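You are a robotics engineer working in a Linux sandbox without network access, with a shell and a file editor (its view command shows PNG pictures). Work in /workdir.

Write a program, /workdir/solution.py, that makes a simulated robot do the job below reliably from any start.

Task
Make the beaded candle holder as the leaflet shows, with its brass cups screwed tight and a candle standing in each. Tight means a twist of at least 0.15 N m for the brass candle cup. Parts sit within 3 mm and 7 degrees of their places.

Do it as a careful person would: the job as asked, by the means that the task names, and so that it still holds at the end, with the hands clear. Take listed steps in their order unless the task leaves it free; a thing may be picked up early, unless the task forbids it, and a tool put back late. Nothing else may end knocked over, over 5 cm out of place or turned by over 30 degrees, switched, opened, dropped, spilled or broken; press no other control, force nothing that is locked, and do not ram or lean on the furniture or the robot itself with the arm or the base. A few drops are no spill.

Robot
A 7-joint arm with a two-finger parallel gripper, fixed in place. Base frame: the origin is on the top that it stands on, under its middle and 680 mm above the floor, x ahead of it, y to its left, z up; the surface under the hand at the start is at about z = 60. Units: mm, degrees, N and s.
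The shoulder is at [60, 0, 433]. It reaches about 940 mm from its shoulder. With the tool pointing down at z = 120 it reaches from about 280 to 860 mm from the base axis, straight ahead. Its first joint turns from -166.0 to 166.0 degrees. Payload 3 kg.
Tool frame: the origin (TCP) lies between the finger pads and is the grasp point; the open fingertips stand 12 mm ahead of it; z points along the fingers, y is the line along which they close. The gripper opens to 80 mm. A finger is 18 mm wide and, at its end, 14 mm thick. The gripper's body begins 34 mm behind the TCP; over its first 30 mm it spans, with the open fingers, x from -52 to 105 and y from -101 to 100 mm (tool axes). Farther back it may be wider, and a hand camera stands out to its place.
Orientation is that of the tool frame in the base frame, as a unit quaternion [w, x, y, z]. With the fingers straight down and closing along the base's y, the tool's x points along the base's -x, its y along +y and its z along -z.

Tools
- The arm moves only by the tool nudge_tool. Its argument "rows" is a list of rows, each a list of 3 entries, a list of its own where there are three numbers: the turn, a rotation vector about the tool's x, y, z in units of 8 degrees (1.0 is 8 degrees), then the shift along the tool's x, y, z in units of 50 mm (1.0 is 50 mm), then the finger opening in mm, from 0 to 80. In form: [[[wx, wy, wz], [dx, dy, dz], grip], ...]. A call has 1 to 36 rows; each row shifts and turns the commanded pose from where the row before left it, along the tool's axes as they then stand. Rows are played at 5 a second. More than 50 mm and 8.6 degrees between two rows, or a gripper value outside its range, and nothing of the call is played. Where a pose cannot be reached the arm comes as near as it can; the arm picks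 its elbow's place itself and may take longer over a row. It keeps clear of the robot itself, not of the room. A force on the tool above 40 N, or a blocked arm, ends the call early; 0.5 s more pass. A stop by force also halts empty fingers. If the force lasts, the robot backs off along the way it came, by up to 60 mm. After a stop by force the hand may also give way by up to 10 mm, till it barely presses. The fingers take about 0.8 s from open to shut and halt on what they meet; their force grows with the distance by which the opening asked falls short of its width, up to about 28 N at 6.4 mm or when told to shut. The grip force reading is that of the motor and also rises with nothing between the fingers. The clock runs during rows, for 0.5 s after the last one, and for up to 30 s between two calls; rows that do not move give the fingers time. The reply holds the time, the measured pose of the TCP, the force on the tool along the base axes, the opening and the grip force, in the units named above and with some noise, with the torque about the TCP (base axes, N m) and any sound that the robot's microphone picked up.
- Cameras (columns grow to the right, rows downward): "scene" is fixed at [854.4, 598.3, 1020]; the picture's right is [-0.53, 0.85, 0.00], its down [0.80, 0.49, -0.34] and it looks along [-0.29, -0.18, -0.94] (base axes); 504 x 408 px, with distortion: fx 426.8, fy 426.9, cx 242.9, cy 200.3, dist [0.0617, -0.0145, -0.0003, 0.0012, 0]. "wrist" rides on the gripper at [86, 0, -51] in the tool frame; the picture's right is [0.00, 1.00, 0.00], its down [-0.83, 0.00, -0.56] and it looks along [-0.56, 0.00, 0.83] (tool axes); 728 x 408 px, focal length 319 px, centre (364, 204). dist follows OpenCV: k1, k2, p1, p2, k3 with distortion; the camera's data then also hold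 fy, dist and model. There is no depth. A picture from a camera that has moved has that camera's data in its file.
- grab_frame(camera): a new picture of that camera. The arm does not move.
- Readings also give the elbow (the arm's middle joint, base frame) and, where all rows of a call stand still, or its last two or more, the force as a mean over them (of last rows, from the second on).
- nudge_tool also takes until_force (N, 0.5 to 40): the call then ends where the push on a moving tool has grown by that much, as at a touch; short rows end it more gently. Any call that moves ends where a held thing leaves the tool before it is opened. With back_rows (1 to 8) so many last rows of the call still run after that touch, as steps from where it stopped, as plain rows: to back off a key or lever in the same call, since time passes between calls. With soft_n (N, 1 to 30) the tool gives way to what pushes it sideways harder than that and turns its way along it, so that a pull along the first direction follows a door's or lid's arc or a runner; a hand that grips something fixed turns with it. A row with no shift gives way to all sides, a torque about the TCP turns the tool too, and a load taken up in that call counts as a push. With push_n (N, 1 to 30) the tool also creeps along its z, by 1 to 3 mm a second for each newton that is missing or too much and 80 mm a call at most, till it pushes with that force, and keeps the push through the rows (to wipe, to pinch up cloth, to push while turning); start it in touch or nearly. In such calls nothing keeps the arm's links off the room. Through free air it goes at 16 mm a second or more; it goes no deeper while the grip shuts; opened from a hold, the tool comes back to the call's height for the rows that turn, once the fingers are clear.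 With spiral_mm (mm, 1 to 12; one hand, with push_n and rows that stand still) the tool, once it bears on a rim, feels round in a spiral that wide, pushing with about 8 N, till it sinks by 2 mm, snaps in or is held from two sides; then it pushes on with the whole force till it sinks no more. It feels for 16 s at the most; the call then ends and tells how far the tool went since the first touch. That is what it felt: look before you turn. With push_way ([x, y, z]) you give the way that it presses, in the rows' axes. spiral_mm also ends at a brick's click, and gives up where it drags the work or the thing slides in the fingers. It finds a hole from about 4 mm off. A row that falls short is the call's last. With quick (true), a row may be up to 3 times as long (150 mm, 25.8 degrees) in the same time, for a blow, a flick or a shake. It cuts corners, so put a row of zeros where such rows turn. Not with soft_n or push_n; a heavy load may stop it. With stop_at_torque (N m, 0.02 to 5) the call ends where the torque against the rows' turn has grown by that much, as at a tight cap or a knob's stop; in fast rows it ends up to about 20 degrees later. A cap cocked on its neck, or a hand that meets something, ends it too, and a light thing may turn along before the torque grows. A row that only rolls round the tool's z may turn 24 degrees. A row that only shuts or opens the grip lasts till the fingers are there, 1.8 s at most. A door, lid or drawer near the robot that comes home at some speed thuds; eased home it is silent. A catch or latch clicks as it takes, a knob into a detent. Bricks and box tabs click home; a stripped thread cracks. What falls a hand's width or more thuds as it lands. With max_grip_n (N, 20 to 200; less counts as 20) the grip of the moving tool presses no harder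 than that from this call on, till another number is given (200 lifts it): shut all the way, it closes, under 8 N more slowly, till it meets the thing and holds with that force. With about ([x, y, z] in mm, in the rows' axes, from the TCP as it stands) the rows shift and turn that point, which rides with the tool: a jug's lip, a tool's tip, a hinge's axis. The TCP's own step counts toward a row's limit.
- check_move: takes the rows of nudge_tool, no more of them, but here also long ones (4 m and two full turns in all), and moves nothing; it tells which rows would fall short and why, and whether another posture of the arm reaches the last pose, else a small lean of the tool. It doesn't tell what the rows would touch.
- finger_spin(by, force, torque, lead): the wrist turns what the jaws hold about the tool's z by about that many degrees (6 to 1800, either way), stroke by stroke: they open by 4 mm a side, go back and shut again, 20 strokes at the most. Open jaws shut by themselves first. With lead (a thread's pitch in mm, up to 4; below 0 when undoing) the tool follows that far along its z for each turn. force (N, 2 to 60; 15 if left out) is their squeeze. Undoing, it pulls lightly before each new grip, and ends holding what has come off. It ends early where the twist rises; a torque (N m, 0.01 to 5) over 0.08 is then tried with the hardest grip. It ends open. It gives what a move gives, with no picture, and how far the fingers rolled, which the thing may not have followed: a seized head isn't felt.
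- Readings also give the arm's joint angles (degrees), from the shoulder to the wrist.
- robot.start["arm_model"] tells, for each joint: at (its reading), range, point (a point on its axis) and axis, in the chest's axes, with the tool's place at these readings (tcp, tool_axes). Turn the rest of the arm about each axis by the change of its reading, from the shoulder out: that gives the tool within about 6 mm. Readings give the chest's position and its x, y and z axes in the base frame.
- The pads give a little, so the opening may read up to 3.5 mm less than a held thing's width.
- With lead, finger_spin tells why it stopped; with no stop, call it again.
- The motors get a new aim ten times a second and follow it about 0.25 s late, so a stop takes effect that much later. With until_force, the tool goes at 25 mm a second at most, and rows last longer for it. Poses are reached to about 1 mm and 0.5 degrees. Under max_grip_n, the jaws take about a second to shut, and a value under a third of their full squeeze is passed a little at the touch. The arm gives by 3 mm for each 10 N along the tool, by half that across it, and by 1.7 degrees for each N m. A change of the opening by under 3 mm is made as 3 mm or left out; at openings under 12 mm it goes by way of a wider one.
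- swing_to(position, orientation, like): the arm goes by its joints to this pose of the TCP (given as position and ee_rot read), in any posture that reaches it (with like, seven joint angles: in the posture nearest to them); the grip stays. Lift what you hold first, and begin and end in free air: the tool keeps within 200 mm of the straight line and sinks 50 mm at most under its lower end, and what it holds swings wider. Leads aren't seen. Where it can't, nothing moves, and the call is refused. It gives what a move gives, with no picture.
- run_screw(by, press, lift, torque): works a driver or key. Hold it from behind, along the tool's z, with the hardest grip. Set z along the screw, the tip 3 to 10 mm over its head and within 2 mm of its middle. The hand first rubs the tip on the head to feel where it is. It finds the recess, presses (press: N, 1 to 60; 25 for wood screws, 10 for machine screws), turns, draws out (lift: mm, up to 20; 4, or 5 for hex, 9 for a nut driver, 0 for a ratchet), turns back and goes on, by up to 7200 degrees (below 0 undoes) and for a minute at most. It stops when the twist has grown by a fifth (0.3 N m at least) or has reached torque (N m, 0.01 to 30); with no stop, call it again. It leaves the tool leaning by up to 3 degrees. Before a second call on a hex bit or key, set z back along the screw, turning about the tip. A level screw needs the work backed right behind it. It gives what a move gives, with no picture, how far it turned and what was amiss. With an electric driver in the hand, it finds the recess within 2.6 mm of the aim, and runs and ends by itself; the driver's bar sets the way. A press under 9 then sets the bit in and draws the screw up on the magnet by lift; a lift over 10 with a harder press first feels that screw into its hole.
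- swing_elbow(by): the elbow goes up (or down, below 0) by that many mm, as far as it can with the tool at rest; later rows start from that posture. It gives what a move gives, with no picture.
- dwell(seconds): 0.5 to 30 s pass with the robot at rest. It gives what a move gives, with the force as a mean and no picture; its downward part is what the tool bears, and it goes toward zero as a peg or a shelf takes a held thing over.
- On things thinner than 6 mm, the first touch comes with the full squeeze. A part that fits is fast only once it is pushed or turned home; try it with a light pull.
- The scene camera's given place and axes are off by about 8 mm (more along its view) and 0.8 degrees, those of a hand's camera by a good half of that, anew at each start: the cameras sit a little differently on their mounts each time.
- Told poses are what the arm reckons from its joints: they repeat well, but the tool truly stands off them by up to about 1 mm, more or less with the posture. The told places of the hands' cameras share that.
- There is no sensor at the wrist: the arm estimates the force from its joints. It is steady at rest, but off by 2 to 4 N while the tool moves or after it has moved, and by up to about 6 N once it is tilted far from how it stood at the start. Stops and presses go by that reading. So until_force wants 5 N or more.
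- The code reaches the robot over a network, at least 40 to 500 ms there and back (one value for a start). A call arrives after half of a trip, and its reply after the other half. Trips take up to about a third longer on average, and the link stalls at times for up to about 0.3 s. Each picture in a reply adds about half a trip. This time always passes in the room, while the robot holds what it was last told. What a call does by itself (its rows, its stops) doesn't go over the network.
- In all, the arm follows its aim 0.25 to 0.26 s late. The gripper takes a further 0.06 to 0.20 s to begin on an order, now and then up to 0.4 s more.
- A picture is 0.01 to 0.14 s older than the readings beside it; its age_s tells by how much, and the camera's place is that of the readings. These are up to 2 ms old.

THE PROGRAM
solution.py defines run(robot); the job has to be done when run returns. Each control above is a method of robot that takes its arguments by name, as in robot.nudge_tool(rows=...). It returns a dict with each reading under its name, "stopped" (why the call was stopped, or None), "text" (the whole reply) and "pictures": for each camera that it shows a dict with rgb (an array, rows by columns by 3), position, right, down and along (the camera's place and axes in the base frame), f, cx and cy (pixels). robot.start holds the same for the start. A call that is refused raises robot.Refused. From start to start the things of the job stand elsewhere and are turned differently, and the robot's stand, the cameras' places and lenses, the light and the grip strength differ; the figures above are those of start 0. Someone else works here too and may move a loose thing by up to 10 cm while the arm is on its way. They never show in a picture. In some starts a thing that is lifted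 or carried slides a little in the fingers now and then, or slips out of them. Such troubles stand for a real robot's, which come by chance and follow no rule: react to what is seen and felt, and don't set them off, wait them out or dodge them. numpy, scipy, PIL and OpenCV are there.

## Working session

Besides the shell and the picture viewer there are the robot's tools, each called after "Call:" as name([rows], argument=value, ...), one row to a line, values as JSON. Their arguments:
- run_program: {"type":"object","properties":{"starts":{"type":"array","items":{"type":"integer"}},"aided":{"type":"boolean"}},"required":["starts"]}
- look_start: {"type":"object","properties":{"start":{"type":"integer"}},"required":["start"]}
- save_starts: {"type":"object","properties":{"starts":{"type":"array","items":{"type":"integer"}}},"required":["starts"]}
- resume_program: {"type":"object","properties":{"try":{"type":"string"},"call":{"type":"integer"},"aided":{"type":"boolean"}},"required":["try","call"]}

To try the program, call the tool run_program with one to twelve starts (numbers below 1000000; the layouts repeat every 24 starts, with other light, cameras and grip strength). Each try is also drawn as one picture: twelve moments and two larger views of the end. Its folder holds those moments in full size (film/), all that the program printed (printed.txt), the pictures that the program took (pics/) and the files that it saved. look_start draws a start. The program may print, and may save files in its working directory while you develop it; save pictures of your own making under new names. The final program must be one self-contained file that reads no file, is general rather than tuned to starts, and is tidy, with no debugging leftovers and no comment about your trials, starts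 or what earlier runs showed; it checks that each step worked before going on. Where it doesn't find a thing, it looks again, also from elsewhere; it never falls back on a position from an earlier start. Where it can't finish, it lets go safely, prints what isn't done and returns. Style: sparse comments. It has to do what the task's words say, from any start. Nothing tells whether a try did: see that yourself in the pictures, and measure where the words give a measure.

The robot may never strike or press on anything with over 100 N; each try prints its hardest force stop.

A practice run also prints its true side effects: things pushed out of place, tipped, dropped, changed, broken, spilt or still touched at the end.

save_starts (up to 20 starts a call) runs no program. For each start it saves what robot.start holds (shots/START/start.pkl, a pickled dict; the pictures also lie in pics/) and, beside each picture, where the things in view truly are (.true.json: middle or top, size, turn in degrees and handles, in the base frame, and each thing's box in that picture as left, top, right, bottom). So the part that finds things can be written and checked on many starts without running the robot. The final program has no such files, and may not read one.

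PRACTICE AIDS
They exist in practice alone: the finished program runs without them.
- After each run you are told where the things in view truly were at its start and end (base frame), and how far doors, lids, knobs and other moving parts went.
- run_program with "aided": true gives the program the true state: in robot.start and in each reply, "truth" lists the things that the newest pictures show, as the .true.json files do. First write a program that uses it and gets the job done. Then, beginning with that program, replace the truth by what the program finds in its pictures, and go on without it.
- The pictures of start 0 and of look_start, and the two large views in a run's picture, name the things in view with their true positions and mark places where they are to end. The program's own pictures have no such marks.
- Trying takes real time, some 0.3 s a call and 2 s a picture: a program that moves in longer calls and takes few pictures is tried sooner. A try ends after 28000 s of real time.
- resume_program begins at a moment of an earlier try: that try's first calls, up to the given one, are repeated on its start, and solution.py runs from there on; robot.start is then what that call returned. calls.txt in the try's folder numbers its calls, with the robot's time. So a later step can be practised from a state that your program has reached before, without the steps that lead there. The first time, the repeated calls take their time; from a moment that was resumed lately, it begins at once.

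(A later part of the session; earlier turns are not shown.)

Call:
run_program(starts=[25,26,27,28,29,30,31,32,33,34,35,46], aided=true)

```text
start 25: the program ran to its end; ended at 97 s after 58 calls; force stops 0; side effects: none; picture: runs/019_start25/film.png
truly, at the start (base frame, mm): teal drum bead middle [332.0, 198.0, 20.0], turned -7.0 degrees; pink saucer bead middle [243.0, 63.0, 16.0], turned -7.0 degrees; wooden ball bead middle [323.0, 126.0, 23.0], turned -7.0 degrees; yellow faceted bead middle [269.0, 278.0, 19.0], turned -7.0 degrees; green saucer bead middle [715.0, 326.0, 16.0], turned 19.0 degrees; wooden ball bead middle [260.0, 206.0, 23.0], turned -7.0 degrees; teal drum bead middle [252.0, 135.0, 20.0], turned -7.0 degrees; pink saucer bead middle [315.0, 55.0, 16.0], turned -7.0 degrees; beeswax candle middle [854.0, 145.0, 51.0], turned 19.0 degrees; beeswax candle middle [831.0, 213.0, 51.0], turned 19.0 degrees; beeswax candle middle [807.0, 281.0, 51.0], turned 19.0 degrees; brass candle cup middle [786.0, 122.0, 25.0], turned -71.0 degrees; brass candle cup middle [763.0, 190.0, 25.0], turned -71.0 degrees; brass candle cup middle [739.0, 258.0, 25.0], turned -71.0 degrees; purple drum bead middle [340.0, 269.0, 20.0], turned -7.0 degrees; candle holder leaflet middle [545.0, 505.0, 133.0], turned 0.0 degrees
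truly, at the end (base frame, mm): teal drum bead middle [467.0, 230.0, 36.0], turned 174.0 degrees; pink saucer bead middle [215.0, 44.0, 16.0], turned -8.0 degrees; wooden ball bead middle [296.0, 105.0, 23.0], turned -8.0 degrees; yellow faceted bead middle [245.0, 258.0, 19.0], turned -9.0 degrees; green saucer bead middle [715.0, 326.0, 16.0], turned 19.0 degrees; wooden ball bead middle [235.0, 187.0, 23.0], turned -8.0 degrees; teal drum bead middle [225.0, 115.0, 20.0], turned -8.0 degrees; pink saucer bead middle [286.0, 34.0, 16.0], turned -8.0 degrees; beeswax candle middle [854.0, 145.0, 51.0], turned 19.0 degrees; beeswax candle middle [831.0, 213.0, 51.0], turned 19.0 degrees; beeswax candle middle [807.0, 281.0, 51.0], turned 19.0 degrees; brass candle cup middle [786.0, 122.0, 25.0], turned -71.0 degrees; brass candle cup middle [763.0, 190.0, 25.0], turned -71.0 degrees; brass candle cup middle [739.0, 258.0, 25.0], turned -71.0 degrees; terrazzo candle base middle [545.0, 230.0, 64.0], turned 0.0 degrees; bead board middle [264.0, 146.0, 7.0], turned -8.0 degrees
FAILED  67, in call
           ~~~~~~~~~~~~^^
Refused: it found no way there; nothing moved

start 26: the program ran to its end; ended at 392 s after 212 calls; force stops 0; side effects: none; picture: runs/019_start26/film.png
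truly, at the start (base frame, mm): teal drum bead middle [735.0, 217.0, 80.0], turned 129.0 degrees; pink saucer bead middle [892.0, 253.0, 76.0], turned 129.0 degrees; wooden ball bead middle [791.0, 263.0, 83.0], turned 129.0 degrees; yellow faceted bead middle [726.0, 116.0, 79.0], turned 129.0 degrees; green saucer bead middle [397.0, 456.0, 76.0], turned 143.0 degrees; wooden ball bead middle [781.0, 162.0, 83.0], turned 129.0 degrees; teal drum bead middle [837.0, 207.0, 80.0], turned 129.0 degrees; pink saucer bead middle [847.0, 309.0, 76.0], turned 129.0 degrees; beeswax candle middle [469.0, 672.0, 111.0], turned 143.0 degrees; beeswax candle middle [426.0, 615.0, 111.0], turned 143.0 degrees; beeswax candle middle [383.0, 557.0, 111.0], turned 143.0 degrees; brass candle cup middle [527.0, 629.0, 85.0], turned 53.0 degrees; brass candle cup middle [484.0, 571.0, 85.0], turned 53.0 degrees; brass candle cup middle [440.0, 514.0, 85.0], turned 53.0 degrees; candle holder leaflet middle [334.0, 241.0, 193.0], turned 135.0 degrees; purple drum bead middle [680.0, 171.0, 80.0], turned 129.0 degrees
truly, at the end (base frame, mm): pink saucer bead middle [529.0, 419.0, 116.0], turned 48.0 degrees; wooden ball bead middle [584.0, 364.0, 99.0], turned -63.0 degrees; green saucer bead middle [584.0, 364.0, 144.0], turned -33.0 degrees; wooden ball bead middle [583.0, 364.0, 167.0], turned 148.0 degrees; teal drum bead middle [638.0, 308.0, 96.0], turned -46.0 degrees; pink saucer bead middle [638.0, 309.0, 116.0], turned -38.0 degrees; beeswax candle middle [469.0, 672.0, 111.0], turned 143.0 degrees; beeswax candle middle [426.0, 615.0, 111.0], turned 143.0 degrees; beeswax candle middle [383.0, 557.0, 111.0], turned 143.0 degrees; brass candle cup middle [527.0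, 629.0, 85.0], turned 53.0 degrees; brass candle cup middle [484.0, 571.0, 85.0], turned 53.0 degrees; brass candle cup middle [440.0, 514.0, 85.0], turned 53.0 degrees; terrazzo candle base middle [583.0, 364.0, 124.0], turned 135.0 degrees; purple drum bead middle [645.0, 180.0, 80.0], turned 128.0 degrees; candle holder leaflet middle [334.0, 241.0, 193.0], turned 135.0 degrees; bead board middle [752.0, 217.0, 67.0], turned 127.0 degrees

start 27: the program ran to its end; ended at 294 s after 189 calls; force stops 0; side effects: none; picture: runs/019_start27/film.png
truly, at the start (base frame, mm): teal drum bead middle [389.0, 330.0, 20.0], turned 2.0 degrees; pink saucer bead middle [322.0, 183.0, 16.0], turned 2.0 degrees; wooden ball bead middle [391.0, 258.0, 23.0], turned 2.0 degrees; yellow faceted bead middle [314.0, 399.0, 19.0], turned 2.0 degrees; green saucer bead middle [815.0, 302.0, 16.0], turned -10.0 degrees; wooden ball bead middle [317.0, 327.0, 23.0], turned 2.0 degrees; teal drum bead middle [319.0, 255.0, 20.0], turned 2.0 degrees; pink saucer bead middle [394.0, 186.0, 16.0], turned 2.0 degrees; beeswax candle middle [849.0, 77.0, 51.0], turned -10.0 degrees; beeswax candle middle [861.0, 148.0, 51.0], turned -10.0 degrees; beeswax candle middle [874.0, 219.0, 51.0], turned -10.0 degrees; brass candle cup middle [778.0, 90.0, 25.0], turned -100.0 degrees; brass candle cup middle [790.0, 161.0, 25.0], turned -100.0 degrees; brass candle cup middle [803.0, 231.0, 25.0], turned -100.0 degrees; purple drum bead middle [386.0, 402.0, 20.0], turned 2.0 degrees; bead board middle [354.0, 292.0, 7.0], turned 2.0 degrees
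truly, at the end (base frame, mm): teal drum bead middle [517.0, 280.0, 36.0], turned -73.0 degrees; pink saucer bead middle [672.0, 281.0, 56.0], turned -8.0 degrees; wooden ball bead middle [594.0, 280.0, 39.0], turned 174.0 degrees; green saucer bead middle [595.0, 281.0, 84.0], turned -4.0 degrees; wooden ball bead middle [594.0, 280.0, 107.0], turned 162.0 degrees; pink saucer bead middle [517.0, 281.0, 56.0], turned 157.0 degrees; beeswax candle middle [849.0, 77.0, 51.0], turned -10.0 degrees; beeswax candle middle [861.0, 148.0, 51.0], turned -10.0 degrees; beeswax candle middle [874.0, 219.0, 51.0], turned -10.0 degrees; brass candle cup middle [778.0, 90.0, 25.0], turned -100.0 degrees; brass candle cup middle [790.0, 161.0, 25.0], turned -100.0 degrees; brass candle cup middle [803.0, 231.0, 25.0], turned -100.0 degrees; terrazzo candle base middle [595.0, 280.0, 64.0], turned 0.0 degrees; candle holder leaflet middle [697.0, 485.0, 133.0], turned -8.0 degrees; purple drum bead middle [386.0, 401.0, 20.0], turned 2.0 degrees; bead board middle [354.0, 292.0, 7.0], turned 2.0 degrees

start 28: the program ran to its end; ended at 285 s after 192 calls; force stops 0; side effects: none; picture: runs/019_start28/film.png
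truly, at the start (base frame, mm): teal drum bead middle [695.0, 214.0, 80.0], turned 143.0 degrees; pink saucer bead middle [839.0, 287.0, 76.0], turned 143.0 degrees; wooden ball bead middle [738.0, 272.0, 83.0], turned 143.0 degrees; yellow faceted bead middle [710.0, 113.0, 79.0], turned 143.0 degrees; green saucer bead middle [391.0, 423.0, 76.0], turned 143.0 degrees; wooden ball bead middle [753.0, 171.0, 83.0], turned 143.0 degrees; teal drum bead middle [796.0, 229.0, 80.0], turned 143.0 degrees; pink saucer bead middle [781.0, 330.0, 76.0], turned 143.0 degrees; beeswax candle middle [462.0, 640.0, 111.0], turned 143.0 degrees; beeswax candle middle [419.0, 582.0, 111.0], turned 143.0 degrees; beeswax candle middle [376.0, 524.0, 111.0], turned 143.0 degrees; brass candle cup middle [520.0, 597.0, 85.0], turned 53.0 degrees; brass candle cup middle [477.0, 539.0, 85.0], turned 53.0 degrees; brass candle cup middle [434.0, 481.0, 85.0], turned 53.0 degrees; candle holder leaflet middle [389.0, 170.0, 193.0], turned 135.0 degrees; orange faceted bead middle [334.0, 466.0, 79.0], turned 143.0 degrees
truly, at the end (base frame, mm): teal drum bead middle [529.0, 419.0, 96.0], turned -143.0 degrees; pink saucer bead middle [639.0, 309.0, 116.0], turned -41.0 degrees; wooden ball bead middle [584.0, 365.0, 99.0], turned -166.0 degrees; green saucer bead middle [584.0, 364.0, 144.0], turned 143.0 degrees; wooden ball bead middle [583.0, 364.0, 167.0], turned 163.0 degrees; teal drum bead middle [639.0, 310.0, 96.0], turned -42.0 degrees; pink saucer bead middle [528.0, 419.0, 116.0], turned -57.0 degrees; beeswax candle middle [462.0, 640.0, 111.0], turned 143.0 degrees; beeswax candle middle [419.0, 582.0, 111.0], turned 143.0 degrees; beeswax candle middle [376.0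, 524.0, 111.0], turned 143.0 degrees; brass candle cup middle [520.0, 597.0, 85.0], turned 53.0 degrees; brass candle cup middle [477.0, 539.0, 85.0], turned 53.0 degrees; brass candle cup middle [434.0, 481.0, 85.0], turned 53.0 degrees; terrazzo candle base middle [583.0, 364.0, 124.0], turned 135.0 degrees; purple drum bead middle [652.0, 157.0, 80.0], turned 143.0 degrees; candle holder leaflet middle [389.0, 170.0, 193.0], turned 135.0 degrees

start 29: the program ran to its end; ended at 348 s after 190 calls; force stops 0; side effects: none; picture: runs/019_start29/film.png
truly, at the start (base frame, mm): teal drum bead middle [696.0, 199.0, 80.0], turned 145.0 degrees; pink saucer bead middle [838.0, 277.0, 76.0], turned 145.0 degrees; wooden ball bead middle [737.0, 258.0, 83.0], turned 145.0 degrees; yellow faceted bead middle [715.0, 99.0, 79.0], turned 145.0 degrees; green saucer bead middle [410.0, 430.0, 76.0], turned 135.0 degrees; wooden ball bead middle [756.0, 158.0, 83.0], turned 145.0 degrees; teal drum bead middle [797.0, 218.0, 80.0], turned 145.0 degrees; pink saucer bead middle [778.0, 318.0, 76.0], turned 145.0 degrees; beeswax candle middle [511.0, 634.0, 111.0], turned 135.0 degrees; beeswax candle middle [460.0, 583.0, 111.0], turned 135.0 degrees; beeswax candle middle [409.0, 532.0, 111.0], turned 135.0 degrees; brass candle cup middle [562.0, 584.0, 85.0], turned 45.0 degrees; brass candle cup middle [511.0, 533.0, 85.0], turned 45.0 degrees; brass candle cup middle [461.0, 481.0, 85.0], turned 45.0 degrees; candle holder leaflet middle [389.0, 170.0, 193.0], turned 135.0 degrees; orange faceted bead middle [359.0, 481.0, 79.0], turned 135.0 degrees
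truly, at the end (base frame, mm): teal drum bead middle [529.0, 419.0, 96.0], turned 155.0 degrees; pink saucer bead middle [638.0, 309.0, 116.0], turned -39.0 degrees; wooden ball bead middle [584.0, 363.0, 99.0], turned -24.0 degrees; green saucer bead middle [584.0, 364.0, 144.0], turned -155.0 degrees; wooden ball bead middle [584.0, 363.0, 167.0], turned 155.0 degrees; teal drum bead middle [638.0, 309.0, 96.0], turned 46.0 degrees; pink saucer bead middle [528.0, 419.0, 116.0], turned -15.0 degrees; beeswax candle middle [511.0, 634.0, 111.0], turned 135.0 degrees; beeswax candle middle [460.0, 583.0, 111.0], turned 135.0 degrees; beeswax candle middle [409.0, 532.0, 111.0], turned 135.0 degrees; brass candle cup middle [562.0, 584.0, 85.0], turned 45.0 degrees; brass candle cup middle [511.0, 533.0, 85.0], turned 45.0 degrees; brass candle cup middle [461.0, 481.0, 85.0], turned 45.0 degrees; terrazzo candle base middle [584.0, 364.0, 124.0], turned 135.0 degrees; candle holder leaflet middle [389.0, 170.0, 193.0], turned 135.0 degrees; candle board middle [460.0, 532.0, 72.0], turned 135.0 degrees

start 30: the program ran to its end; ended at 358 s after 226 calls; force stops 0; side effects: none; picture: runs/019_start30/film.png
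truly, at the start (base frame, mm): teal drum bead middle [712.0, 169.0, 80.0], turned 134.0 degrees; pink saucer bead middle [866.0, 217.0, 76.0], turned 134.0 degrees; wooden ball bead middle [764.0, 219.0, 83.0], turned 134.0 degrees; yellow faceted bead middle [710.0, 67.0, 79.0], turned 134.0 degrees; green saucer bead middle [370.0, 471.0, 76.0], turned 129.0 degrees; wooden ball bead middle [762.0, 117.0, 83.0], turned 134.0 degrees; teal drum bead middle [814.0, 167.0, 80.0], turned 134.0 degrees; pink saucer bead middle [816.0, 269.0, 76.0], turned 134.0 degrees; beeswax candle middle [493.0, 663.0, 111.0], turned 129.0 degrees; beeswax candle middle [437.0, 617.0, 111.0], turned 129.0 degrees; beeswax candle middle [381.0, 572.0, 111.0], turned 129.0 degrees; brass candle cup middle [538.0, 607.0, 85.0], turned 39.0 degrees; brass candle cup middle [482.0, 561.0, 85.0], turned 39.0 degrees; brass candle cup middle [426.0, 516.0, 85.0], turned 39.0 degrees; candle holder leaflet middle [352.0, 242.0, 193.0], turned 134.0 degrees; terrazzo candle base middle [583.0, 364.0, 124.0], turned 135.0 degrees
truly, at the end (base frame, mm): pink saucer bead middle [639.0, 309.0, 116.0], turned -41.0 degrees; wooden ball bead middle [584.0, 364.0, 99.0], turned -51.0 degrees; green saucer bead middle [584.0, 364.0, 144.0], turned -24.0 degrees; wooden ball bead middle [584.0, 363.0, 167.0], turned -26.0 degrees; teal drum bead middle [639.0, 309.0, 96.0], turned -111.0 degrees; pink saucer bead middle [528.0, 419.0, 116.0], turned 5.0 degrees; beeswax candle middle [493.0, 663.0, 111.0], turned 129.0 degrees; beeswax candle middle [437.0, 617.0, 111.0], turned 129.0 degrees; beeswax candle middle [381.0, 572.0, 111.0], turned 129.0 degrees; brass candle cup middle [538.0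, 607.0, 85.0], turned 39.0 degrees; brass candle cup middle [482.0, 561.0, 85.0], turned 39.0 degrees; brass candle cup middle [426.0, 516.0, 85.0], turned 39.0 degrees; terrazzo candle base middle [583.0, 364.0, 124.0], turned 135.0 degrees; candle holder leaflet middle [352.0, 242.0, 193.0], turned 134.0 degrees; purple drum bead middle [660.0, 119.0, 80.0], turned 134.0 degrees; candle board middle [431.0, 567.0, 72.0], turned 129.0 degrees

start 31: the program ran to its end; ended at 321 s after 194 calls; force stops 0; side effects: none; picture: runs/019_start31/film.png
truly, at the start (base frame, mm): teal drum bead middle [706.0, 250.0, 80.0], turned 134.0 degrees; pink saucer bead middle [860.0, 298.0, 76.0], turned 134.0 degrees; wooden ball bead middle [758.0, 300.0, 83.0], turned 134.0 degrees; yellow faceted bead middle [705.0, 148.0, 79.0], turned 134.0 degrees; green saucer bead middle [368.0, 443.0, 76.0], turned 140.0 degrees; wooden ball bead middle [756.0, 198.0, 83.0], turned 134.0 degrees; teal drum bead middle [808.0, 248.0, 80.0], turned 134.0 degrees; pink saucer bead middle [810.0, 350.0, 76.0], turned 134.0 degrees; beeswax candle middle [452.0, 654.0, 111.0], turned 140.0 degrees; beeswax candle middle [406.0, 599.0, 111.0], turned 140.0 degrees; beeswax candle middle [359.0, 544.0, 111.0], turned 140.0 degrees; brass candle cup middle [507.0, 608.0, 85.0], turned 50.0 degrees; brass candle cup middle [461.0, 553.0, 85.0], turned 50.0 degrees; brass candle cup middle [414.0, 498.0, 85.0], turned 50.0 degrees; candle holder leaflet middle [398.0, 181.0, 193.0], turned 136.0 degrees; purple drum bead middle [655.0, 200.0, 80.0], turned 134.0 degrees
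truly, at the end (base frame, mm): pink saucer bead middle [528.0, 420.0, 116.0], turned -7.0 degrees; wooden ball bead middle [583.0, 364.0, 99.0], turned -55.0 degrees; green saucer bead middle [583.0, 365.0, 144.0], turned 44.0 degrees; wooden ball bead middle [583.0, 364.0, 167.0], turned -37.0 degrees; teal drum bead middle [637.0, 310.0, 96.0], turned -56.0 degrees; pink saucer bead middle [638.0, 309.0, 116.0], turned -51.0 degrees; beeswax candle middle [452.0, 654.0, 111.0], turned 140.0 degrees; beeswax candle middle [406.0, 599.0, 111.0], turned 140.0 degrees; beeswax candle middle [359.0, 544.0, 111.0], turned 140.0 degrees; brass candle cup middle [507.0, 608.0, 85.0], turned 50.0 degrees; brass candle cup middle [461.0, 553.0, 85.0], turned 50.0 degrees; brass candle cup middle [414.0, 498.0, 85.0], turned 50.0 degrees; terrazzo candle base middle [583.0, 364.0, 124.0], turned 135.0 degrees; purple drum bead middle [655.0, 200.0, 80.0], turned 134.0 degrees; candle holder leaflet middle [398.0, 181.0, 193.0], turned 136.0 degrees; bead board middle [757.0, 249.0, 67.0], turned 134.0 degrees

start 32: the program ran to its end; ended at 395 s after 201 calls; force stops 0; side effects: none; picture: runs/019_start32/film.png
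truly, at the start (base frame, mm): teal drum bead middle [692.0, 197.0, 80.0], turned 141.0 degrees; pink saucer bead middle [838.0, 264.0, 76.0], turned 141.0 degrees; wooden ball bead middle [737.0, 253.0, 83.0], turned 141.0 degrees; yellow faceted bead middle [702.0, 95.0, 79.0], turned 141.0 degrees; green saucer bead middle [367.0, 408.0, 76.0], turned 141.0 degrees; wooden ball bead middle [748.0, 151.0, 83.0], turned 141.0 degrees; teal drum bead middle [793.0, 208.0, 80.0], turned 141.0 degrees; pink saucer bead middle [782.0, 309.0, 76.0], turned 141.0 degrees; beeswax candle middle [447.0, 621.0, 111.0], turned 141.0 degrees; beeswax candle middle [402.0, 565.0, 111.0], turned 141.0 degrees; beeswax candle middle [357.0, 509.0, 111.0], turned 141.0 degrees; brass candle cup middle [503.0, 576.0, 85.0], turned 51.0 degrees; brass candle cup middle [458.0, 520.0, 85.0], turned 51.0 degrees; brass candle cup middle [413.0, 464.0, 85.0], turned 51.0 degrees; candle holder leaflet middle [389.0, 170.0, 193.0], turned 135.0 degrees; purple drum bead middle [646.0, 141.0, 80.0], turned 141.0 degrees
truly, at the end (base frame, mm): teal drum bead middle [528.0, 420.0, 96.0], turned -90.0 degrees; pink saucer bead middle [638.0, 309.0, 116.0], turned -45.0 degrees; wooden ball bead middle [584.0, 365.0, 99.0], turned -17.0 degrees; yellow faceted bead middle [584.0, 365.0, 125.0], turned -32.0 degrees; green saucer bead middle [584.0, 364.0, 144.0], turned -138.0 degrees; wooden ball bead middle [583.0, 365.0, 167.0], turned 161.0 degrees; teal drum bead middle [639.0, 308.0, 96.0], turned 6.0 degrees; pink saucer bead middle [529.0, 419.0, 116.0], turned -101.0 degrees; beeswax candle middle [447.0, 621.0, 111.0], turned 141.0 degrees; beeswax candle middle [402.0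, 565.0, 111.0], turned 141.0 degrees; beeswax candle middle [357.0, 509.0, 111.0], turned 141.0 degrees; brass candle cup middle [503.0, 576.0, 85.0], turned 51.0 degrees; brass candle cup middle [458.0, 520.0, 85.0], turned 51.0 degrees; brass candle cup middle [413.0, 464.0, 85.0], turned 51.0 degrees; terrazzo candle base middle [583.0, 364.0, 124.0], turned 135.0 degrees; candle holder leaflet middle [389.0, 170.0, 193.0], turned 135.0 degrees

start 33: the program ran to its end; ended at 157 s after 87 calls; force stops 0; side effects: big bead is still touched; picture: runs/019_start33/film.png
truly, at the start (base frame, mm): teal drum bead middle [363.0, 270.0, 20.0], turned -9.0 degrees; pink saucer bead middle [270.0, 138.0, 16.0], turned -9.0 degrees; wooden ball bead middle [352.0, 198.0, 23.0], turned -9.0 degrees; yellow faceted bead middle [302.0, 352.0, 19.0], turned -9.0 degrees; green saucer bead middle [762.0, 292.0, 16.0], turned -4.0 degrees; wooden ball bead middle [292.0, 280.0, 23.0], turned -9.0 degrees; teal drum bead middle [281.0, 209.0, 20.0], turned -9.0 degrees; pink saucer bead middle [341.0, 127.0, 16.0], turned -9.0 degrees; beeswax candle middle [817.0, 71.0, 51.0], turned -4.0 degrees; beeswax candle middle [822.0, 143.0, 51.0], turned -4.0 degrees; beeswax candle middle [828.0, 215.0, 51.0], turned -4.0 degrees; brass candle cup middle [745.0, 77.0, 25.0], turned -94.0 degrees; brass candle cup middle [750.0, 148.0, 25.0], turned -94.0 degrees; brass candle cup middle [756.0, 220.0, 25.0], turned -94.0 degrees; black stop bar middle [128.0, 314.0, 9.0], turned 90.0 degrees; purple drum bead middle [374.0, 341.0, 20.0], turned -9.0 degrees
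truly, at the end (base frame, mm): teal drum bead middle [467.0, 230.0, 36.0], turned -103.0 degrees; wooden ball bead middle [352.0, 198.0, 23.0], turned -9.0 degrees; yellow faceted bead middle [302.0, 352.0, 19.0], turned -9.0 degrees; green saucer bead middle [762.0, 292.0, 16.0], turned -4.0 degrees; wooden ball bead middle [291.0, 280.0, 173.0], turned -9.0 degrees; teal drum bead middle [623.0, 229.0, 36.0], turned 76.0 degrees; pink saucer bead middle [341.0, 127.0, 16.0], turned -9.0 degrees; beeswax candle middle [817.0, 71.0, 51.0], turned -4.0 degrees; beeswax candle middle [822.0, 143.0, 51.0], turned -4.0 degrees; beeswax candle middle [828.0, 215.0, 51.0], turned -4.0 degrees; brass candle cup middle [745.0, 77.0, 25.0], turned -94.0 degrees; brass candle cup middle [750.0, 148.0, 25.0], turned -94.0 degrees; brass candle cup middle [756.0, 220.0, 25.0], turned -94.0 degrees; bead board middle [322.0, 239.0, 7.0], turned -9.0 degrees; purple drum bead middle [374.0, 341.0, 20.0], turned -9.0 degrees; brass thumb nut middle [153.0, 256.0, 12.0], turned -90.0 degrees
FAILED  67, in call
           ~~~~~~~~~~~~^^
Refused: it found no way there; nothing moved

start 34: the program ran to its end; ended at 102 s after 63 calls; force stops 0; side effects: big bead is still touched; picture: runs/019_start34/film.png
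truly, at the start (base frame, mm): teal drum bead middle [376.0, 181.0, 20.0], turned -2.0 degrees; pink saucer bead middle [299.0, 39.0, 16.0], turned -2.0 degrees; wooden ball bead middle [374.0, 109.0, 23.0], turned -2.0 degrees; yellow faceted bead middle [306.0, 255.0, 19.0], turned -2.0 degrees; green saucer bead middle [784.0, 239.0, 16.0], turned 12.0 degrees; wooden ball bead middle [304.0, 183.0, 23.0], turned -2.0 degrees; teal drum bead middle [302.0, 111.0, 20.0], turned -2.0 degrees; pink saucer bead middle [371.0, 37.0, 16.0], turned -2.0 degrees; beeswax candle middle [898.0, 42.0, 51.0], turned 12.0 degrees; beeswax candle middle [883.0, 112.0, 51.0], turned 12.0 degrees; beeswax candle middle [869.0, 183.0, 51.0], turned 12.0 degrees; brass candle cup middle [827.0, 27.0, 25.0], turned -78.0 degrees; brass candle cup middle [813.0, 98.0, 25.0], turned -78.0 degrees; brass candle cup middle [798.0, 168.0, 25.0], turned -78.0 degrees; terrazzo candle base middle [595.0, 180.0, 64.0], turned 0.0 degrees; bead board middle [339.0, 146.0, 7.0], turned -2.0 degrees
truly, at the end (base frame, mm): teal drum bead middle [517.0, 180.0, 36.0], turned 74.0 degrees; pink saucer bead middle [299.0, 39.0, 16.0], turned -2.0 degrees; wooden ball bead middle [374.0, 109.0, 23.0], turned -2.0 degrees; yellow faceted bead middle [306.0, 255.0, 19.0], turned -2.0 degrees; green saucer bead middle [784.0, 239.0, 16.0], turned 12.0 degrees; wooden ball bead middle [304.0, 183.0, 23.0], turned -2.0 degrees; teal drum bead middle [301.0, 111.0, 149.0], turned -2.0 degrees; pink saucer bead middle [371.0, 37.0, 16.0], turned -2.0 degrees; beeswax candle middle [898.0, 42.0, 51.0], turned 12.0 degrees; beeswax candle middle [883.0, 112.0, 51.0], turned 12.0 degrees; beeswax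 candle middle [869.0, 183.0, 51.0], turned 12.0 degrees; brass candle cup middle [827.0, 27.0, 25.0], turned -78.0 degrees; brass candle cup middle [813.0, 98.0, 25.0], turned -78.0 degrees; brass candle cup middle [798.0, 168.0, 25.0], turned -78.0 degrees; bead board middle [339.0, 146.0, 7.0], turned -2.0 degrees; blank type spacer middle [203.0, 90.0, 14.0], turned 0.0 degrees
FAILED  67, in call
           ~~~~~~~~~~~~^^
Refused: it found no way there; nothing moved

start 35: the program ran to its end; ended at 311 s after 193 calls; force stops 0; side effects: none; picture: runs/019_start35/film.png
truly, at the start (base frame, mm): teal drum bead middle [702.0, 170.0, 80.0], turned 141.0 degrees; pink saucer bead middle [849.0, 237.0, 76.0], turned 141.0 degrees; wooden ball bead middle [748.0, 226.0, 83.0], turned 141.0 degrees; yellow faceted bead middle [713.0, 69.0, 79.0], turned 141.0 degrees; green saucer bead middle [389.0, 473.0, 76.0], turned 124.0 degrees; wooden ball bead middle [758.0, 125.0, 83.0], turned 141.0 degrees; teal drum bead middle [804.0, 181.0, 80.0], turned 141.0 degrees; pink saucer bead middle [793.0, 282.0, 76.0], turned 141.0 degrees; beeswax candle middle [528.0, 653.0, 111.0], turned 124.0 degrees; beeswax candle middle [468.0, 613.0, 111.0], turned 124.0 degrees; beeswax candle middle [409.0, 573.0, 111.0], turned 124.0 degrees; brass candle cup middle [568.0, 594.0, 85.0], turned 34.0 degrees; brass candle cup middle [509.0, 553.0, 85.0], turned 34.0 degrees; brass candle cup middle [449.0, 513.0, 85.0], turned 34.0 degrees; candle holder leaflet middle [332.0, 279.0, 193.0], turned 133.0 degrees; terrazzo candle base middle [583.0, 364.0, 124.0], turned 135.0 degrees
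truly, at the end (base frame, mm): teal drum bead middle [528.0, 418.0, 96.0], turned 172.0 degrees; pink saucer bead middle [639.0, 309.0, 116.0], turned -44.0 degrees; wooden ball bead middle [583.0, 364.0, 99.0], turned -44.0 degrees; green saucer bead middle [584.0, 364.0, 144.0], turned -39.0 degrees; wooden ball bead middle [584.0, 365.0, 167.0], turned -19.0 degrees; teal drum bead middle [639.0, 309.0, 96.0], turned 22.0 degrees; pink saucer bead middle [529.0, 420.0, 116.0], turned 157.0 degrees; beeswax candle middle [528.0, 653.0, 111.0], turned 124.0 degrees; beeswax candle middle [468.0, 613.0, 111.0], turned 124.0 degrees; beeswax candle middle [409.0, 573.0, 111.0], turned 124.0 degrees; brass candle cup middle [568.0, 594.0, 85.0], turned 34.0 degrees; brass candle cup middle [509.0, 553.0, 85.0], turned 34.0 degrees; brass candle cup middle [449.0, 513.0, 85.0], turned 34.0 degrees; terrazzo candle base middle [583.0, 364.0, 124.0], turned 135.0 degrees; candle holder leaflet middle [332.0, 279.0, 193.0], turned 133.0 degrees; candle board middle [459.0, 563.0, 72.0], turned 124.0 degrees

start 46: the program ran to its end; ended at 303 s after 202 calls; force stops 0; side effects: none; picture: runs/019_start46/film.png
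truly, at the start (base frame, mm): teal drum bead middle [735.0, 232.0, 80.0], turned 120.0 degrees; pink saucer bead middle [896.0, 242.0, 76.0], turned 120.0 degrees; wooden ball bead middle [797.0, 268.0, 83.0], turned 120.0 degrees; yellow faceted bead middle [709.0, 134.0, 79.0], turned 120.0 degrees; green saucer bead middle [389.0, 461.0, 76.0], turned 146.0 degrees; wooden ball bead middle [771.0, 170.0, 83.0], turned 120.0 degrees; teal drum bead middle [833.0, 206.0, 80.0], turned 120.0 degrees; pink saucer bead middle [859.0, 304.0, 76.0], turned 120.0 degrees; beeswax candle middle [452.0, 679.0, 111.0], turned 146.0 degrees; beeswax candle middle [411.0, 620.0, 111.0], turned 146.0 degrees; beeswax candle middle [371.0, 561.0, 111.0], turned 146.0 degrees; brass candle cup middle [512.0, 639.0, 85.0], turned 56.0 degrees; brass candle cup middle [471.0, 579.0, 85.0], turned 56.0 degrees; brass candle cup middle [430.0, 520.0, 85.0], turned 56.0 degrees; candle holder leaflet middle [396.0, 172.0, 193.0], turned 136.0 degrees; purple drum bead middle [673.0, 196.0, 80.0], turned 120.0 degrees
truly, at the end (base frame, mm): pink saucer bead middle [528.0, 418.0, 116.0], turned -8.0 degrees; wooden ball bead middle [583.0, 364.0, 99.0], turned -47.0 degrees; green saucer bead middle [583.0, 364.0, 144.0], turned -16.0 degrees; wooden ball bead middle [583.0, 364.0, 167.0], turned 128.0 degrees; teal drum bead middle [638.0, 309.0, 96.0], turned -60.0 degrees; pink saucer bead middle [638.0, 308.0, 116.0], turned -49.0 degrees; beeswax candle middle [452.0, 679.0, 111.0], turned 146.0 degrees; beeswax candle middle [411.0, 620.0, 111.0], turned 146.0 degrees; beeswax candle middle [371.0, 561.0, 111.0], turned 146.0 degrees; brass candle cup middle [512.0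, 639.0, 85.0], turned 56.0 degrees; brass candle cup middle [471.0, 579.0, 85.0], turned 56.0 degrees; brass candle cup middle [430.0, 520.0, 85.0], turned 56.0 degrees; terrazzo candle base middle [583.0, 364.0, 124.0], turned 135.0 degrees; purple drum bead middle [639.0, 214.0, 80.0], turned 117.0 degrees; candle holder leaflet middle [396.0, 172.0, 193.0], turned 136.0 degrees; bead board middle [751.0, 231.0, 67.0], turned 117.0 degrees
```

```bash
cd /workdir; ls; wc -l dev/*.py; cat build.py; ls runs | tail -30
```

```text
build.py
crop.py
dev
mont.py
pics
runs
shots
solution.py
start0
v
   166 dev/a_kin.py
    95 dev/b_things.py
   253 dev/c_view.py
    13 dev/col2.py
    33 dev/colours.py
    98 dev/d_find.py
    25 dev/e1.py
     5 dev/e2.py
    12 dev/e3.py
    17 dev/e4.py
    14 dev/e5.py
    14 dev/e6.py
    31 dev/e7.py
    73 dev/e_arm.py
   256 dev/f_scene.py
   316 dev/g_job.py
    15 dev/hand.py
    23 dev/kin0.py
    45 dev/lib0.py
    53 dev/lib1.py
    84 dev/meas.py
    33 dev/meas2.py
    11 dev/off.py
    56 dev/shapefit.py
    59 dev/shapefit2.py
    17 dev/t1.py
     9 dev/t2.py
    26 dev/t3.py
    11 dev/t4.py
    32 dev/t_reach.py
    36 dev/z_debug.py
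  1931 total
import sys,re
final='final' in sys.argv
mods=['a_kin','b_things','c_view','d_find','e_arm','f_scene','g_job']+([] if final else ['z_debug'])
s=''.join(open(f'/workdir/dev/{m}.py').read() for m in mods)
if final: s=''.join(l for l in s.splitlines(True) if not l.rstrip().endswith('#D')).replace('[:LAST_STEP]','')
for a in sys.argv[1:]:
    if '=' in a: s+='\n'+a+'\n'
compile(s,'solution.py','exec'); open('/workdir/solution.py','w').write(s); print(len(s.splitlines()),'lines')
015_start15
016_start0
016_start1
016_start10
016_start12
016_start13
016_start15
016_start19
016_start2
016_start20
016_start22
016_start3
016_start7
016_start9
017_start24
017_start25
018_start24
018_start25
019_start25
019_start26
019_start27
019_start28
019_start29
019_start30
019_start31
019_start32
019_start33
019_start34
019_start35
019_start46
```

```bash
cd /workdir; cat dev/a_kin.py dev/b_things.py
```

```text
from itertools import product
from operator import itemgetter

import cv2
import numpy as np
from scipy.spatial.transform import Rotation

UP = np.array([0.0, 0.0, 1.0])


def unit(v):
    return v / np.linalg.norm(v, axis=-1, keepdims=True)


def wrap(angle, period=360.0):
    return (angle + period / 2) % period - period / 2


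def heading(v):
    return float(np.degrees(np.arctan2(v[1], v[0])))


def turn(axis, angle):
    c, s = np.cos(np.radians(angle)), np.sin(np.radians(angle))
    i, j = (axis + 1) % 3, (axis + 2) % 3
    m = np.eye(3)
    m[i, i], m[i, j], m[j, i], m[j, j] = c, -s, s, c
    return m


def from_rotvec(v):
    return Rotation.from_rotvec(v, degrees=True).as_matrix()


def to_rotvec(m):
    return Rotation.from_matrix(m).as_rotvec(degrees=True)


def facing(yaw, tilt=0.0):
    """Tool axes with the camera looking towards yaw and the fingers leaning that way by tilt."""
    return turn(2, yaw) @ turn(1, -tilt) @ np.diag([-1.0, 1.0, -1.0])


def yaw_tilt(rot):
    yaw = heading(rot[:, 1]) - 90
    ahead = turn(2, yaw)[:, 0]
    return yaw, float(np.degrees(np.arctan2(rot[:, 2] @ ahead, -rot[2, 2])))


def upending(axis):
    """The least turn that brings an axis upright."""
    pivot = np.cross(axis, UP) + (1e-9, 0, 0)
    return from_rotvec(unit(pivot) * np.degrees(np.arccos(np.clip(axis[2], -1, 1))))


def level_distance(a, b):
    return np.linalg.norm(np.subtract(a, b)[..., :2], axis=-1)


# ---------------------------------------------------------------- the arm and its room

SHOULDER = np.array([60.0, 0.0, 433.0])
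LINKS = [(0, 0, 0), (0, 0, -90), (0, 316, 90), (82.5, 0, 90), (-82.5, 384, -90), (0, 0, 90), (88, 0, 90)]
LIMITS = np.array([[-164, 164], [-99, 99], [-164, 164], [6, 174], [-164, 164], [-33, 179], [-209, 119]])
UPPER, FORE = np.hypot(316, 82.5), np.hypot(384, 82.5)
UPPER_BEND, FORE_BEND = np.arctan2(82.5, 316), np.arctan2(82.5, 384)
# link, two ends in its frame, radius
CAPSULES = [(2, (0, 0, -316), (0, 0, -70), 57), (2, (0, 0, -70), (82, 50, 0), 56),
            (3, (0, 0, -57), (0, 0, 57), 56), (3, (0, 0, 50), (-82, 100, 0), 56),
            (4, (0, 0, -260), (0, 0, -200), 56), (4, (0, 0, -200), (0, 80, -60), 42),
            (4, (0, 80, -60), (0, 80, 0), 50), (5, (0, 0, 0), (88, 10, 0), 52),
            (6, (0, 0, -30), (0, 0, 62), 46)]
# low and high corners in the tool frame
HAND = np.array([[(-21, -101, -60), (21, 101, -34)], [(-30, -103, -145), (30, 103, -60)],
                 [(-52, -18, -77), (-21, 18, -36)], [(78, -14, -80), (114, 14, -43)],
                 [(21, -6, -98), (86, 6, -62)]], float)


def link_frames(joints):
    q = joints
    place, rot, frames = SHOULDER, np.eye(3), []
    for (a, d, twist), angle in zip(LINKS, (q[0], q[1], q[2], -q[3], q[4], 180 - q[5], q[6] + 45)):
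        place = place + rot[:, 0] * a
        rot = rot @ turn(0, twist)
        place = place + rot[:, 2] * d
        rot = rot @ turn(2, angle)
        frames.append((place, rot))
    return frames


def solve_joints(place, rot):
    """The posture for a tool pose with the elbow as upright as the joints allow, or None."""
    def dot(a, b):
        return (a * b).sum(-1, keepdims=True)

    def angle_about(axis, a, b):
        return np.degrees(np.arctan2(dot(np.cross(a, b), axis), dot(a, b)))

    q7 = np.tile(np.arange(LIMITS[6, 0] + 4, LIMITS[6, 1] - 3, 1.0), 2)[:, None]
    side = np.repeat([1.0, -1.0], len(q7) // 2)[:, None]
    z7 = rot[:, 2]
    x6 = -np.cos(np.radians(q7)) * rot[:, 0] + np.sin(np.radians(q7)) * rot[:, 1]
    z6 = np.cross(z7, x6)
    line = place - 207 * z7 - 88 * x6 - SHOULDER
    span = np.linalg.norm(line, axis=1, keepdims=True)
    line = line / span
    with np.errstate(invalid="ignore", divide="ignore"):
        at_shoulder = np.arccos((UPPER ** 2 + span ** 2 - FORE ** 2) / (2 * UPPER * span)) + UPPER_BEND
        at_wrist = np.arccos((FORE ** 2 + span ** 2 - UPPER ** 2) / (2 * FORE * span)) + FORE_BEND
        along = dot(line, z6)
        across = unit(z6 - along * line)
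        share = along / np.tan(at_wrist) / np.sqrt(1 - along ** 2)
        out = share * across + side * np.sqrt(1 - share ** 2) * np.cross(line, across)
        z3 = np.cos(at_shoulder) * line + np.sin(at_shoulder) * out
        z5 = np.cos(at_wrist) * line - np.sin(at_wrist) * out
        z4 = np.cross(line, out)
        flip = np.sign(dot(z3[:, :2], line[:, :2]))
        q1 = np.arctan2(flip * z3[:, 1:2], flip * z3[:, :1])
        z2 = np.hstack([-np.sin(q1), np.cos(q1), 0 * q1])
        q = np.hstack([np.degrees(q1), flip * np.degrees(np.arccos(z3[:, 2:])), angle_about(z3, -z2, z4),
                       np.degrees(at_shoulder + at_wrist), angle_about(z5, z4, z6),
                       wrap(angle_about(z6, z7, z5) - 70) + 70, q7])
        swivel = np.degrees(np.arccos(np.clip(dot(out, unit(UP - line[:, 2:] * line)), -1, 1)))[:, 0]
        ok = ((q > LIMITS[:, 0] + 2) & (q < LIMITS[:, 1] - 2)).all(1) & (swivel < 50) & (abs(q[:, 4]) < 100)
    if not ok.any():
        return None
    return q[ok][np.argmin(swivel[ok] + 0.1 * abs(q[ok, 4]))]


def finger_boxes(opening):
    half = opening / 2
    boxes = np.array([[(-9, half, -6), (9, half + 14.5, 12)], [(-10, half + 6, -14), (10, half + 20, -6)],
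                      [(-11, half + 9, -34), (11, half + 27, -14)]], float)
    return np.concatenate([boxes, np.sort(boxes * [1, -1, 1], axis=1)])


def tool_pose(joints):
    place, rot = link_frames(joints)[6]
    return place + 207 * rot[:, 2], rot @ turn(2, 135)


def hand_boxes(opening, load=None):
    boxes = [HAND + [[-3], [3]], finger_boxes(opening)]
    return np.concatenate(boxes if load is None else boxes + [[(load.min(0), load.max(0))]])


def hand_gap(place, rot, boxes, points, floor=-np.inf):
    middle, half = boxes.mean(1), (boxes[:, 1] - boxes[:, 0]) / 2
    gap = min(25, (place[2] + middle @ rot[2] - half @ abs(rot[2])).min() - floor)
    local = (points - place) @ rot
    local = local[((local > boxes[:, 0].min(0) - gap) & (local < boxes[:, 1].max(0) + gap)).all(1)]
    if len(local):
        d = abs(local[:, None] - middle) - half
        gap = min(gap, (np.linalg.norm(np.maximum(d, 0), axis=2) + np.minimum(d.max(2), 0)).min())
    return gap


def arm_gap(joints, points):
    frames, gap = link_frames(joints), np.inf
    for link, a, b, radius in CAPSULES:
        origin, rot = frames[link]
        a, ab = origin + rot @ a, rot @ np.subtract(b, a)
        d = points - a
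        d -= np.clip(d @ ab / (ab @ ab), 0, 1)[:, None] * ab
        gap = min(gap, np.sqrt((d * d).sum(1).min()) - radius)
    return gap


# ---------------------------------------------------------------- the things

def tint(a, b, along, across, dark=-2.4, bright=0.1):
    """Likeness to a range of colours, given by log(R/G) and log(G/B), their spread and the log brightness."""
    axes = turn(2, heading((a, b)))[:2, :2] / (along, across)

    def likeness(rgb):
        level = np.log(rgb)
        mean = level.mean(-1)
        off = (((level[..., :2] - level[..., 1:] - (a, b)) @ axes) ** 2).sum(-1)
        return 1 / (1 + (off + ((mean - np.clip(mean, dark, bright)) / 0.15) ** 2) ** 2)
    return likeness


def lathe(profile, sides, step=None):
    radii, levels = np.array(profile, float).T
    if step:
        fine = np.linspace(levels[0], levels[-1], int(np.ptp(levels) / step) + 2)
        radii, levels = np.interp(fine, levels, radii), fine
    angles = np.linspace(0, 2 * np.pi, sides, endpoint=False)
    return np.array([(r * np.cos(a), r * np.sin(a), z) for r, z in zip(radii, levels) for a in angles])


def plate(length, width, levels, radii=(2, 2)):
    points = []
    for k, (sx, sy) in enumerate([(1, 1), (-1, 1), (-1, -1), (1, -1)]):
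        r = radii[sx > 0]
        for a in np.radians(np.linspace(0, 90, 12) + 90 * k):
            x, y = sx * (length / 2 - r) + r * np.cos(a), sy * (width / 2 - r) + r * np.sin(a)
            points += [(x, y, z) for z in levels]
    return np.array(points)


def lattice(xs, ys, z, step):
    return np.array(list(product(*(np.linspace(a, b, int((b - a) / step) + 2) for a, b in (xs, ys)), [z])), float)


class Kind:
    """Convex pieces for seeing, and a skin of points for keeping clear."""

    def __init__(self, name, likeness, pieces, skin, height, flat=False):
        self.name, self.likeness, self.pieces, self.skin = name, likeness, pieces, skin
        self.height, self.flat, self.round = height, flat, False


class Turned(Kind):
    """A thing with an axis, made of (radius, height) profiles. It is gripped `grip` mm above its foot."""

    def __init__(self, name, likeness, profiles, height, grip=0, width=0, sides=40):
        super().__init__(name, likeness, [lathe(p, sides) for p in profiles],
                         np.concatenate([lathe(p, 16, 6) for p in profiles]), height)
        self.round, self.grip, self.width = sides > 8, grip, width
        self.radius = max(r for p in profiles for r, _ in p)


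def bead(name, likeness, half, height, sides=40):
    profile = half + [(r, height - z) for r, z in reversed(half)]
    return Turned(name, likeness, [profile], height, max(14, height / 2 + 3), 2 * half[-1][0], sides)


DRUM = [(12.95, 0.38), (14.19, 1.2), (14.72, 3.1)]
SAUCER = [(12, 0.1), (16.46, 1.2), (18.57, 2.6), (19.88, 4.2), (20.16, 6), (20.36, 8)]
FACETED = [(9.49, 0.27), (15.97, 6.44)]
TEAL = bead("teal bead", tint(-0.6, -0.02, 0.35, 0.13), DRUM, 24)
PURPLE = bead("purple bead", tint(0.28, -0.5, 0.25, 0.14), DRUM, 24)
PINK = bead("pink bead", tint(0.37, -0.14, 0.2, 0.1), SAUCER, 16)
GREEN = bead("green bead", tint(-0.35, 0.43, 0.22, 0.13), SAUCER, 16)
YELLOW = bead("yellow bead", tint(0.14, 0.8, 0.35, 0.08, -1.6), FACETED, 22, 8)
ORANGE = bead("orange bead", tint(0.49, 0.62, 0.28, 0.1, -1.6), FACETED, 22, 8)
BALL = bead("wooden bead", tint(0.18, 0.26, 0.16, 0.06, -1.5),
            [(7.63, 0), (11.28, 2.5), (13.64, 5), (15.43, 8), (16.55, 11.5), (16.87, 15)], 30)
CUP = Turned("brass cup", tint(0.36, 1.05, 0.7, 0.17, -2.8),
             [[(9.15, 0), (9.15, 11)], [(18.57, 10.6), (18.57, 13.2)], [(12.8, 13), (12.8, 32.7)]], 33, 35, 26)
CANDLE = Turned("candle", tint(0.13, 0.35, 0.14, 0.045, -1.3),
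                [[(9.5, 0), (11.02, 3), (11.02, 74.2), (8.77, 80), (3.2, 85.7)]], 86, 68, 22)
CANDLE.skin = np.vstack([CANDLE.skin, (0, 0, 95)])
ROD = Turned("rod", lambda rgb: np.zeros(rgb.shape[:-1]), [[(2.74, -104), (2.74, -1.8), (1.7, 0)]], -10, sides=16)
BASE = Kind("base", tint(0, 0, 0.06, 0.06, -0.45, 0.25), [plate(229.46, 65.59, [22.3], (16.35, 28.42))],
            lattice((-115, 115), (-33, 33), 24, 9), 24, True)
BOARD = Kind("board", tint(0.23, 0.19, 0.16, 0.05, -1.5, -0.6), [plate(131.9, 271.9, [0, 7.75])],
             lattice((-66, 66), (-136, 136), 7, 14), 8, True)
SHEET = lattice((-211, 211), (0, 263), 0, 17) @ [[1, 0, 0], [0, 0.534, 1], [0, 0, 0]]
LEAFLET = Kind("leaflet", tint(0.02, 0.02, 0.09, 0.07, -0.55, 0.25), [SHEET],
               np.vstack([SHEET, lattice((-211, 211), (0, 263), 0, 25) @ [[1, 0, 0], [0, -0.2, 1], [0, 0, 0]] + (0, 193, 0)]), 265)
TABLE = tint(0.16, 0.24, 0.16, 0.05, -0.8)

PEGS = [(x, y) for y in (108, 36, -36, -108) for x in (-36, 36)]
KITS = [[YELLOW, PURPLE, BALL, TEAL, TEAL, BALL, PINK, PINK], [GREEN, ORANGE, CUP, CANDLE, CUP, CANDLE, CUP, CANDLE]]
RACK = lattice((14, 58), (-134, 62), 24, 9)
ROD_TOPS = [(-78, 0, 70), (0, 0, 128), (78, 0, 70)]
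STEPS = [(TEAL, 0), (TEAL, 2), (BALL, 1), (PINK, 0), (PINK, 2), (YELLOW, 1), (GREEN, 1), (BALL, 1),
         (CUP, 0), (CUP, 2), (CUP, 1), (CANDLE, 0), (CANDLE, 2), (CANDLE, 1)]
STAND = lattice((-150, 168), (-140, 225), 105, 20)
```

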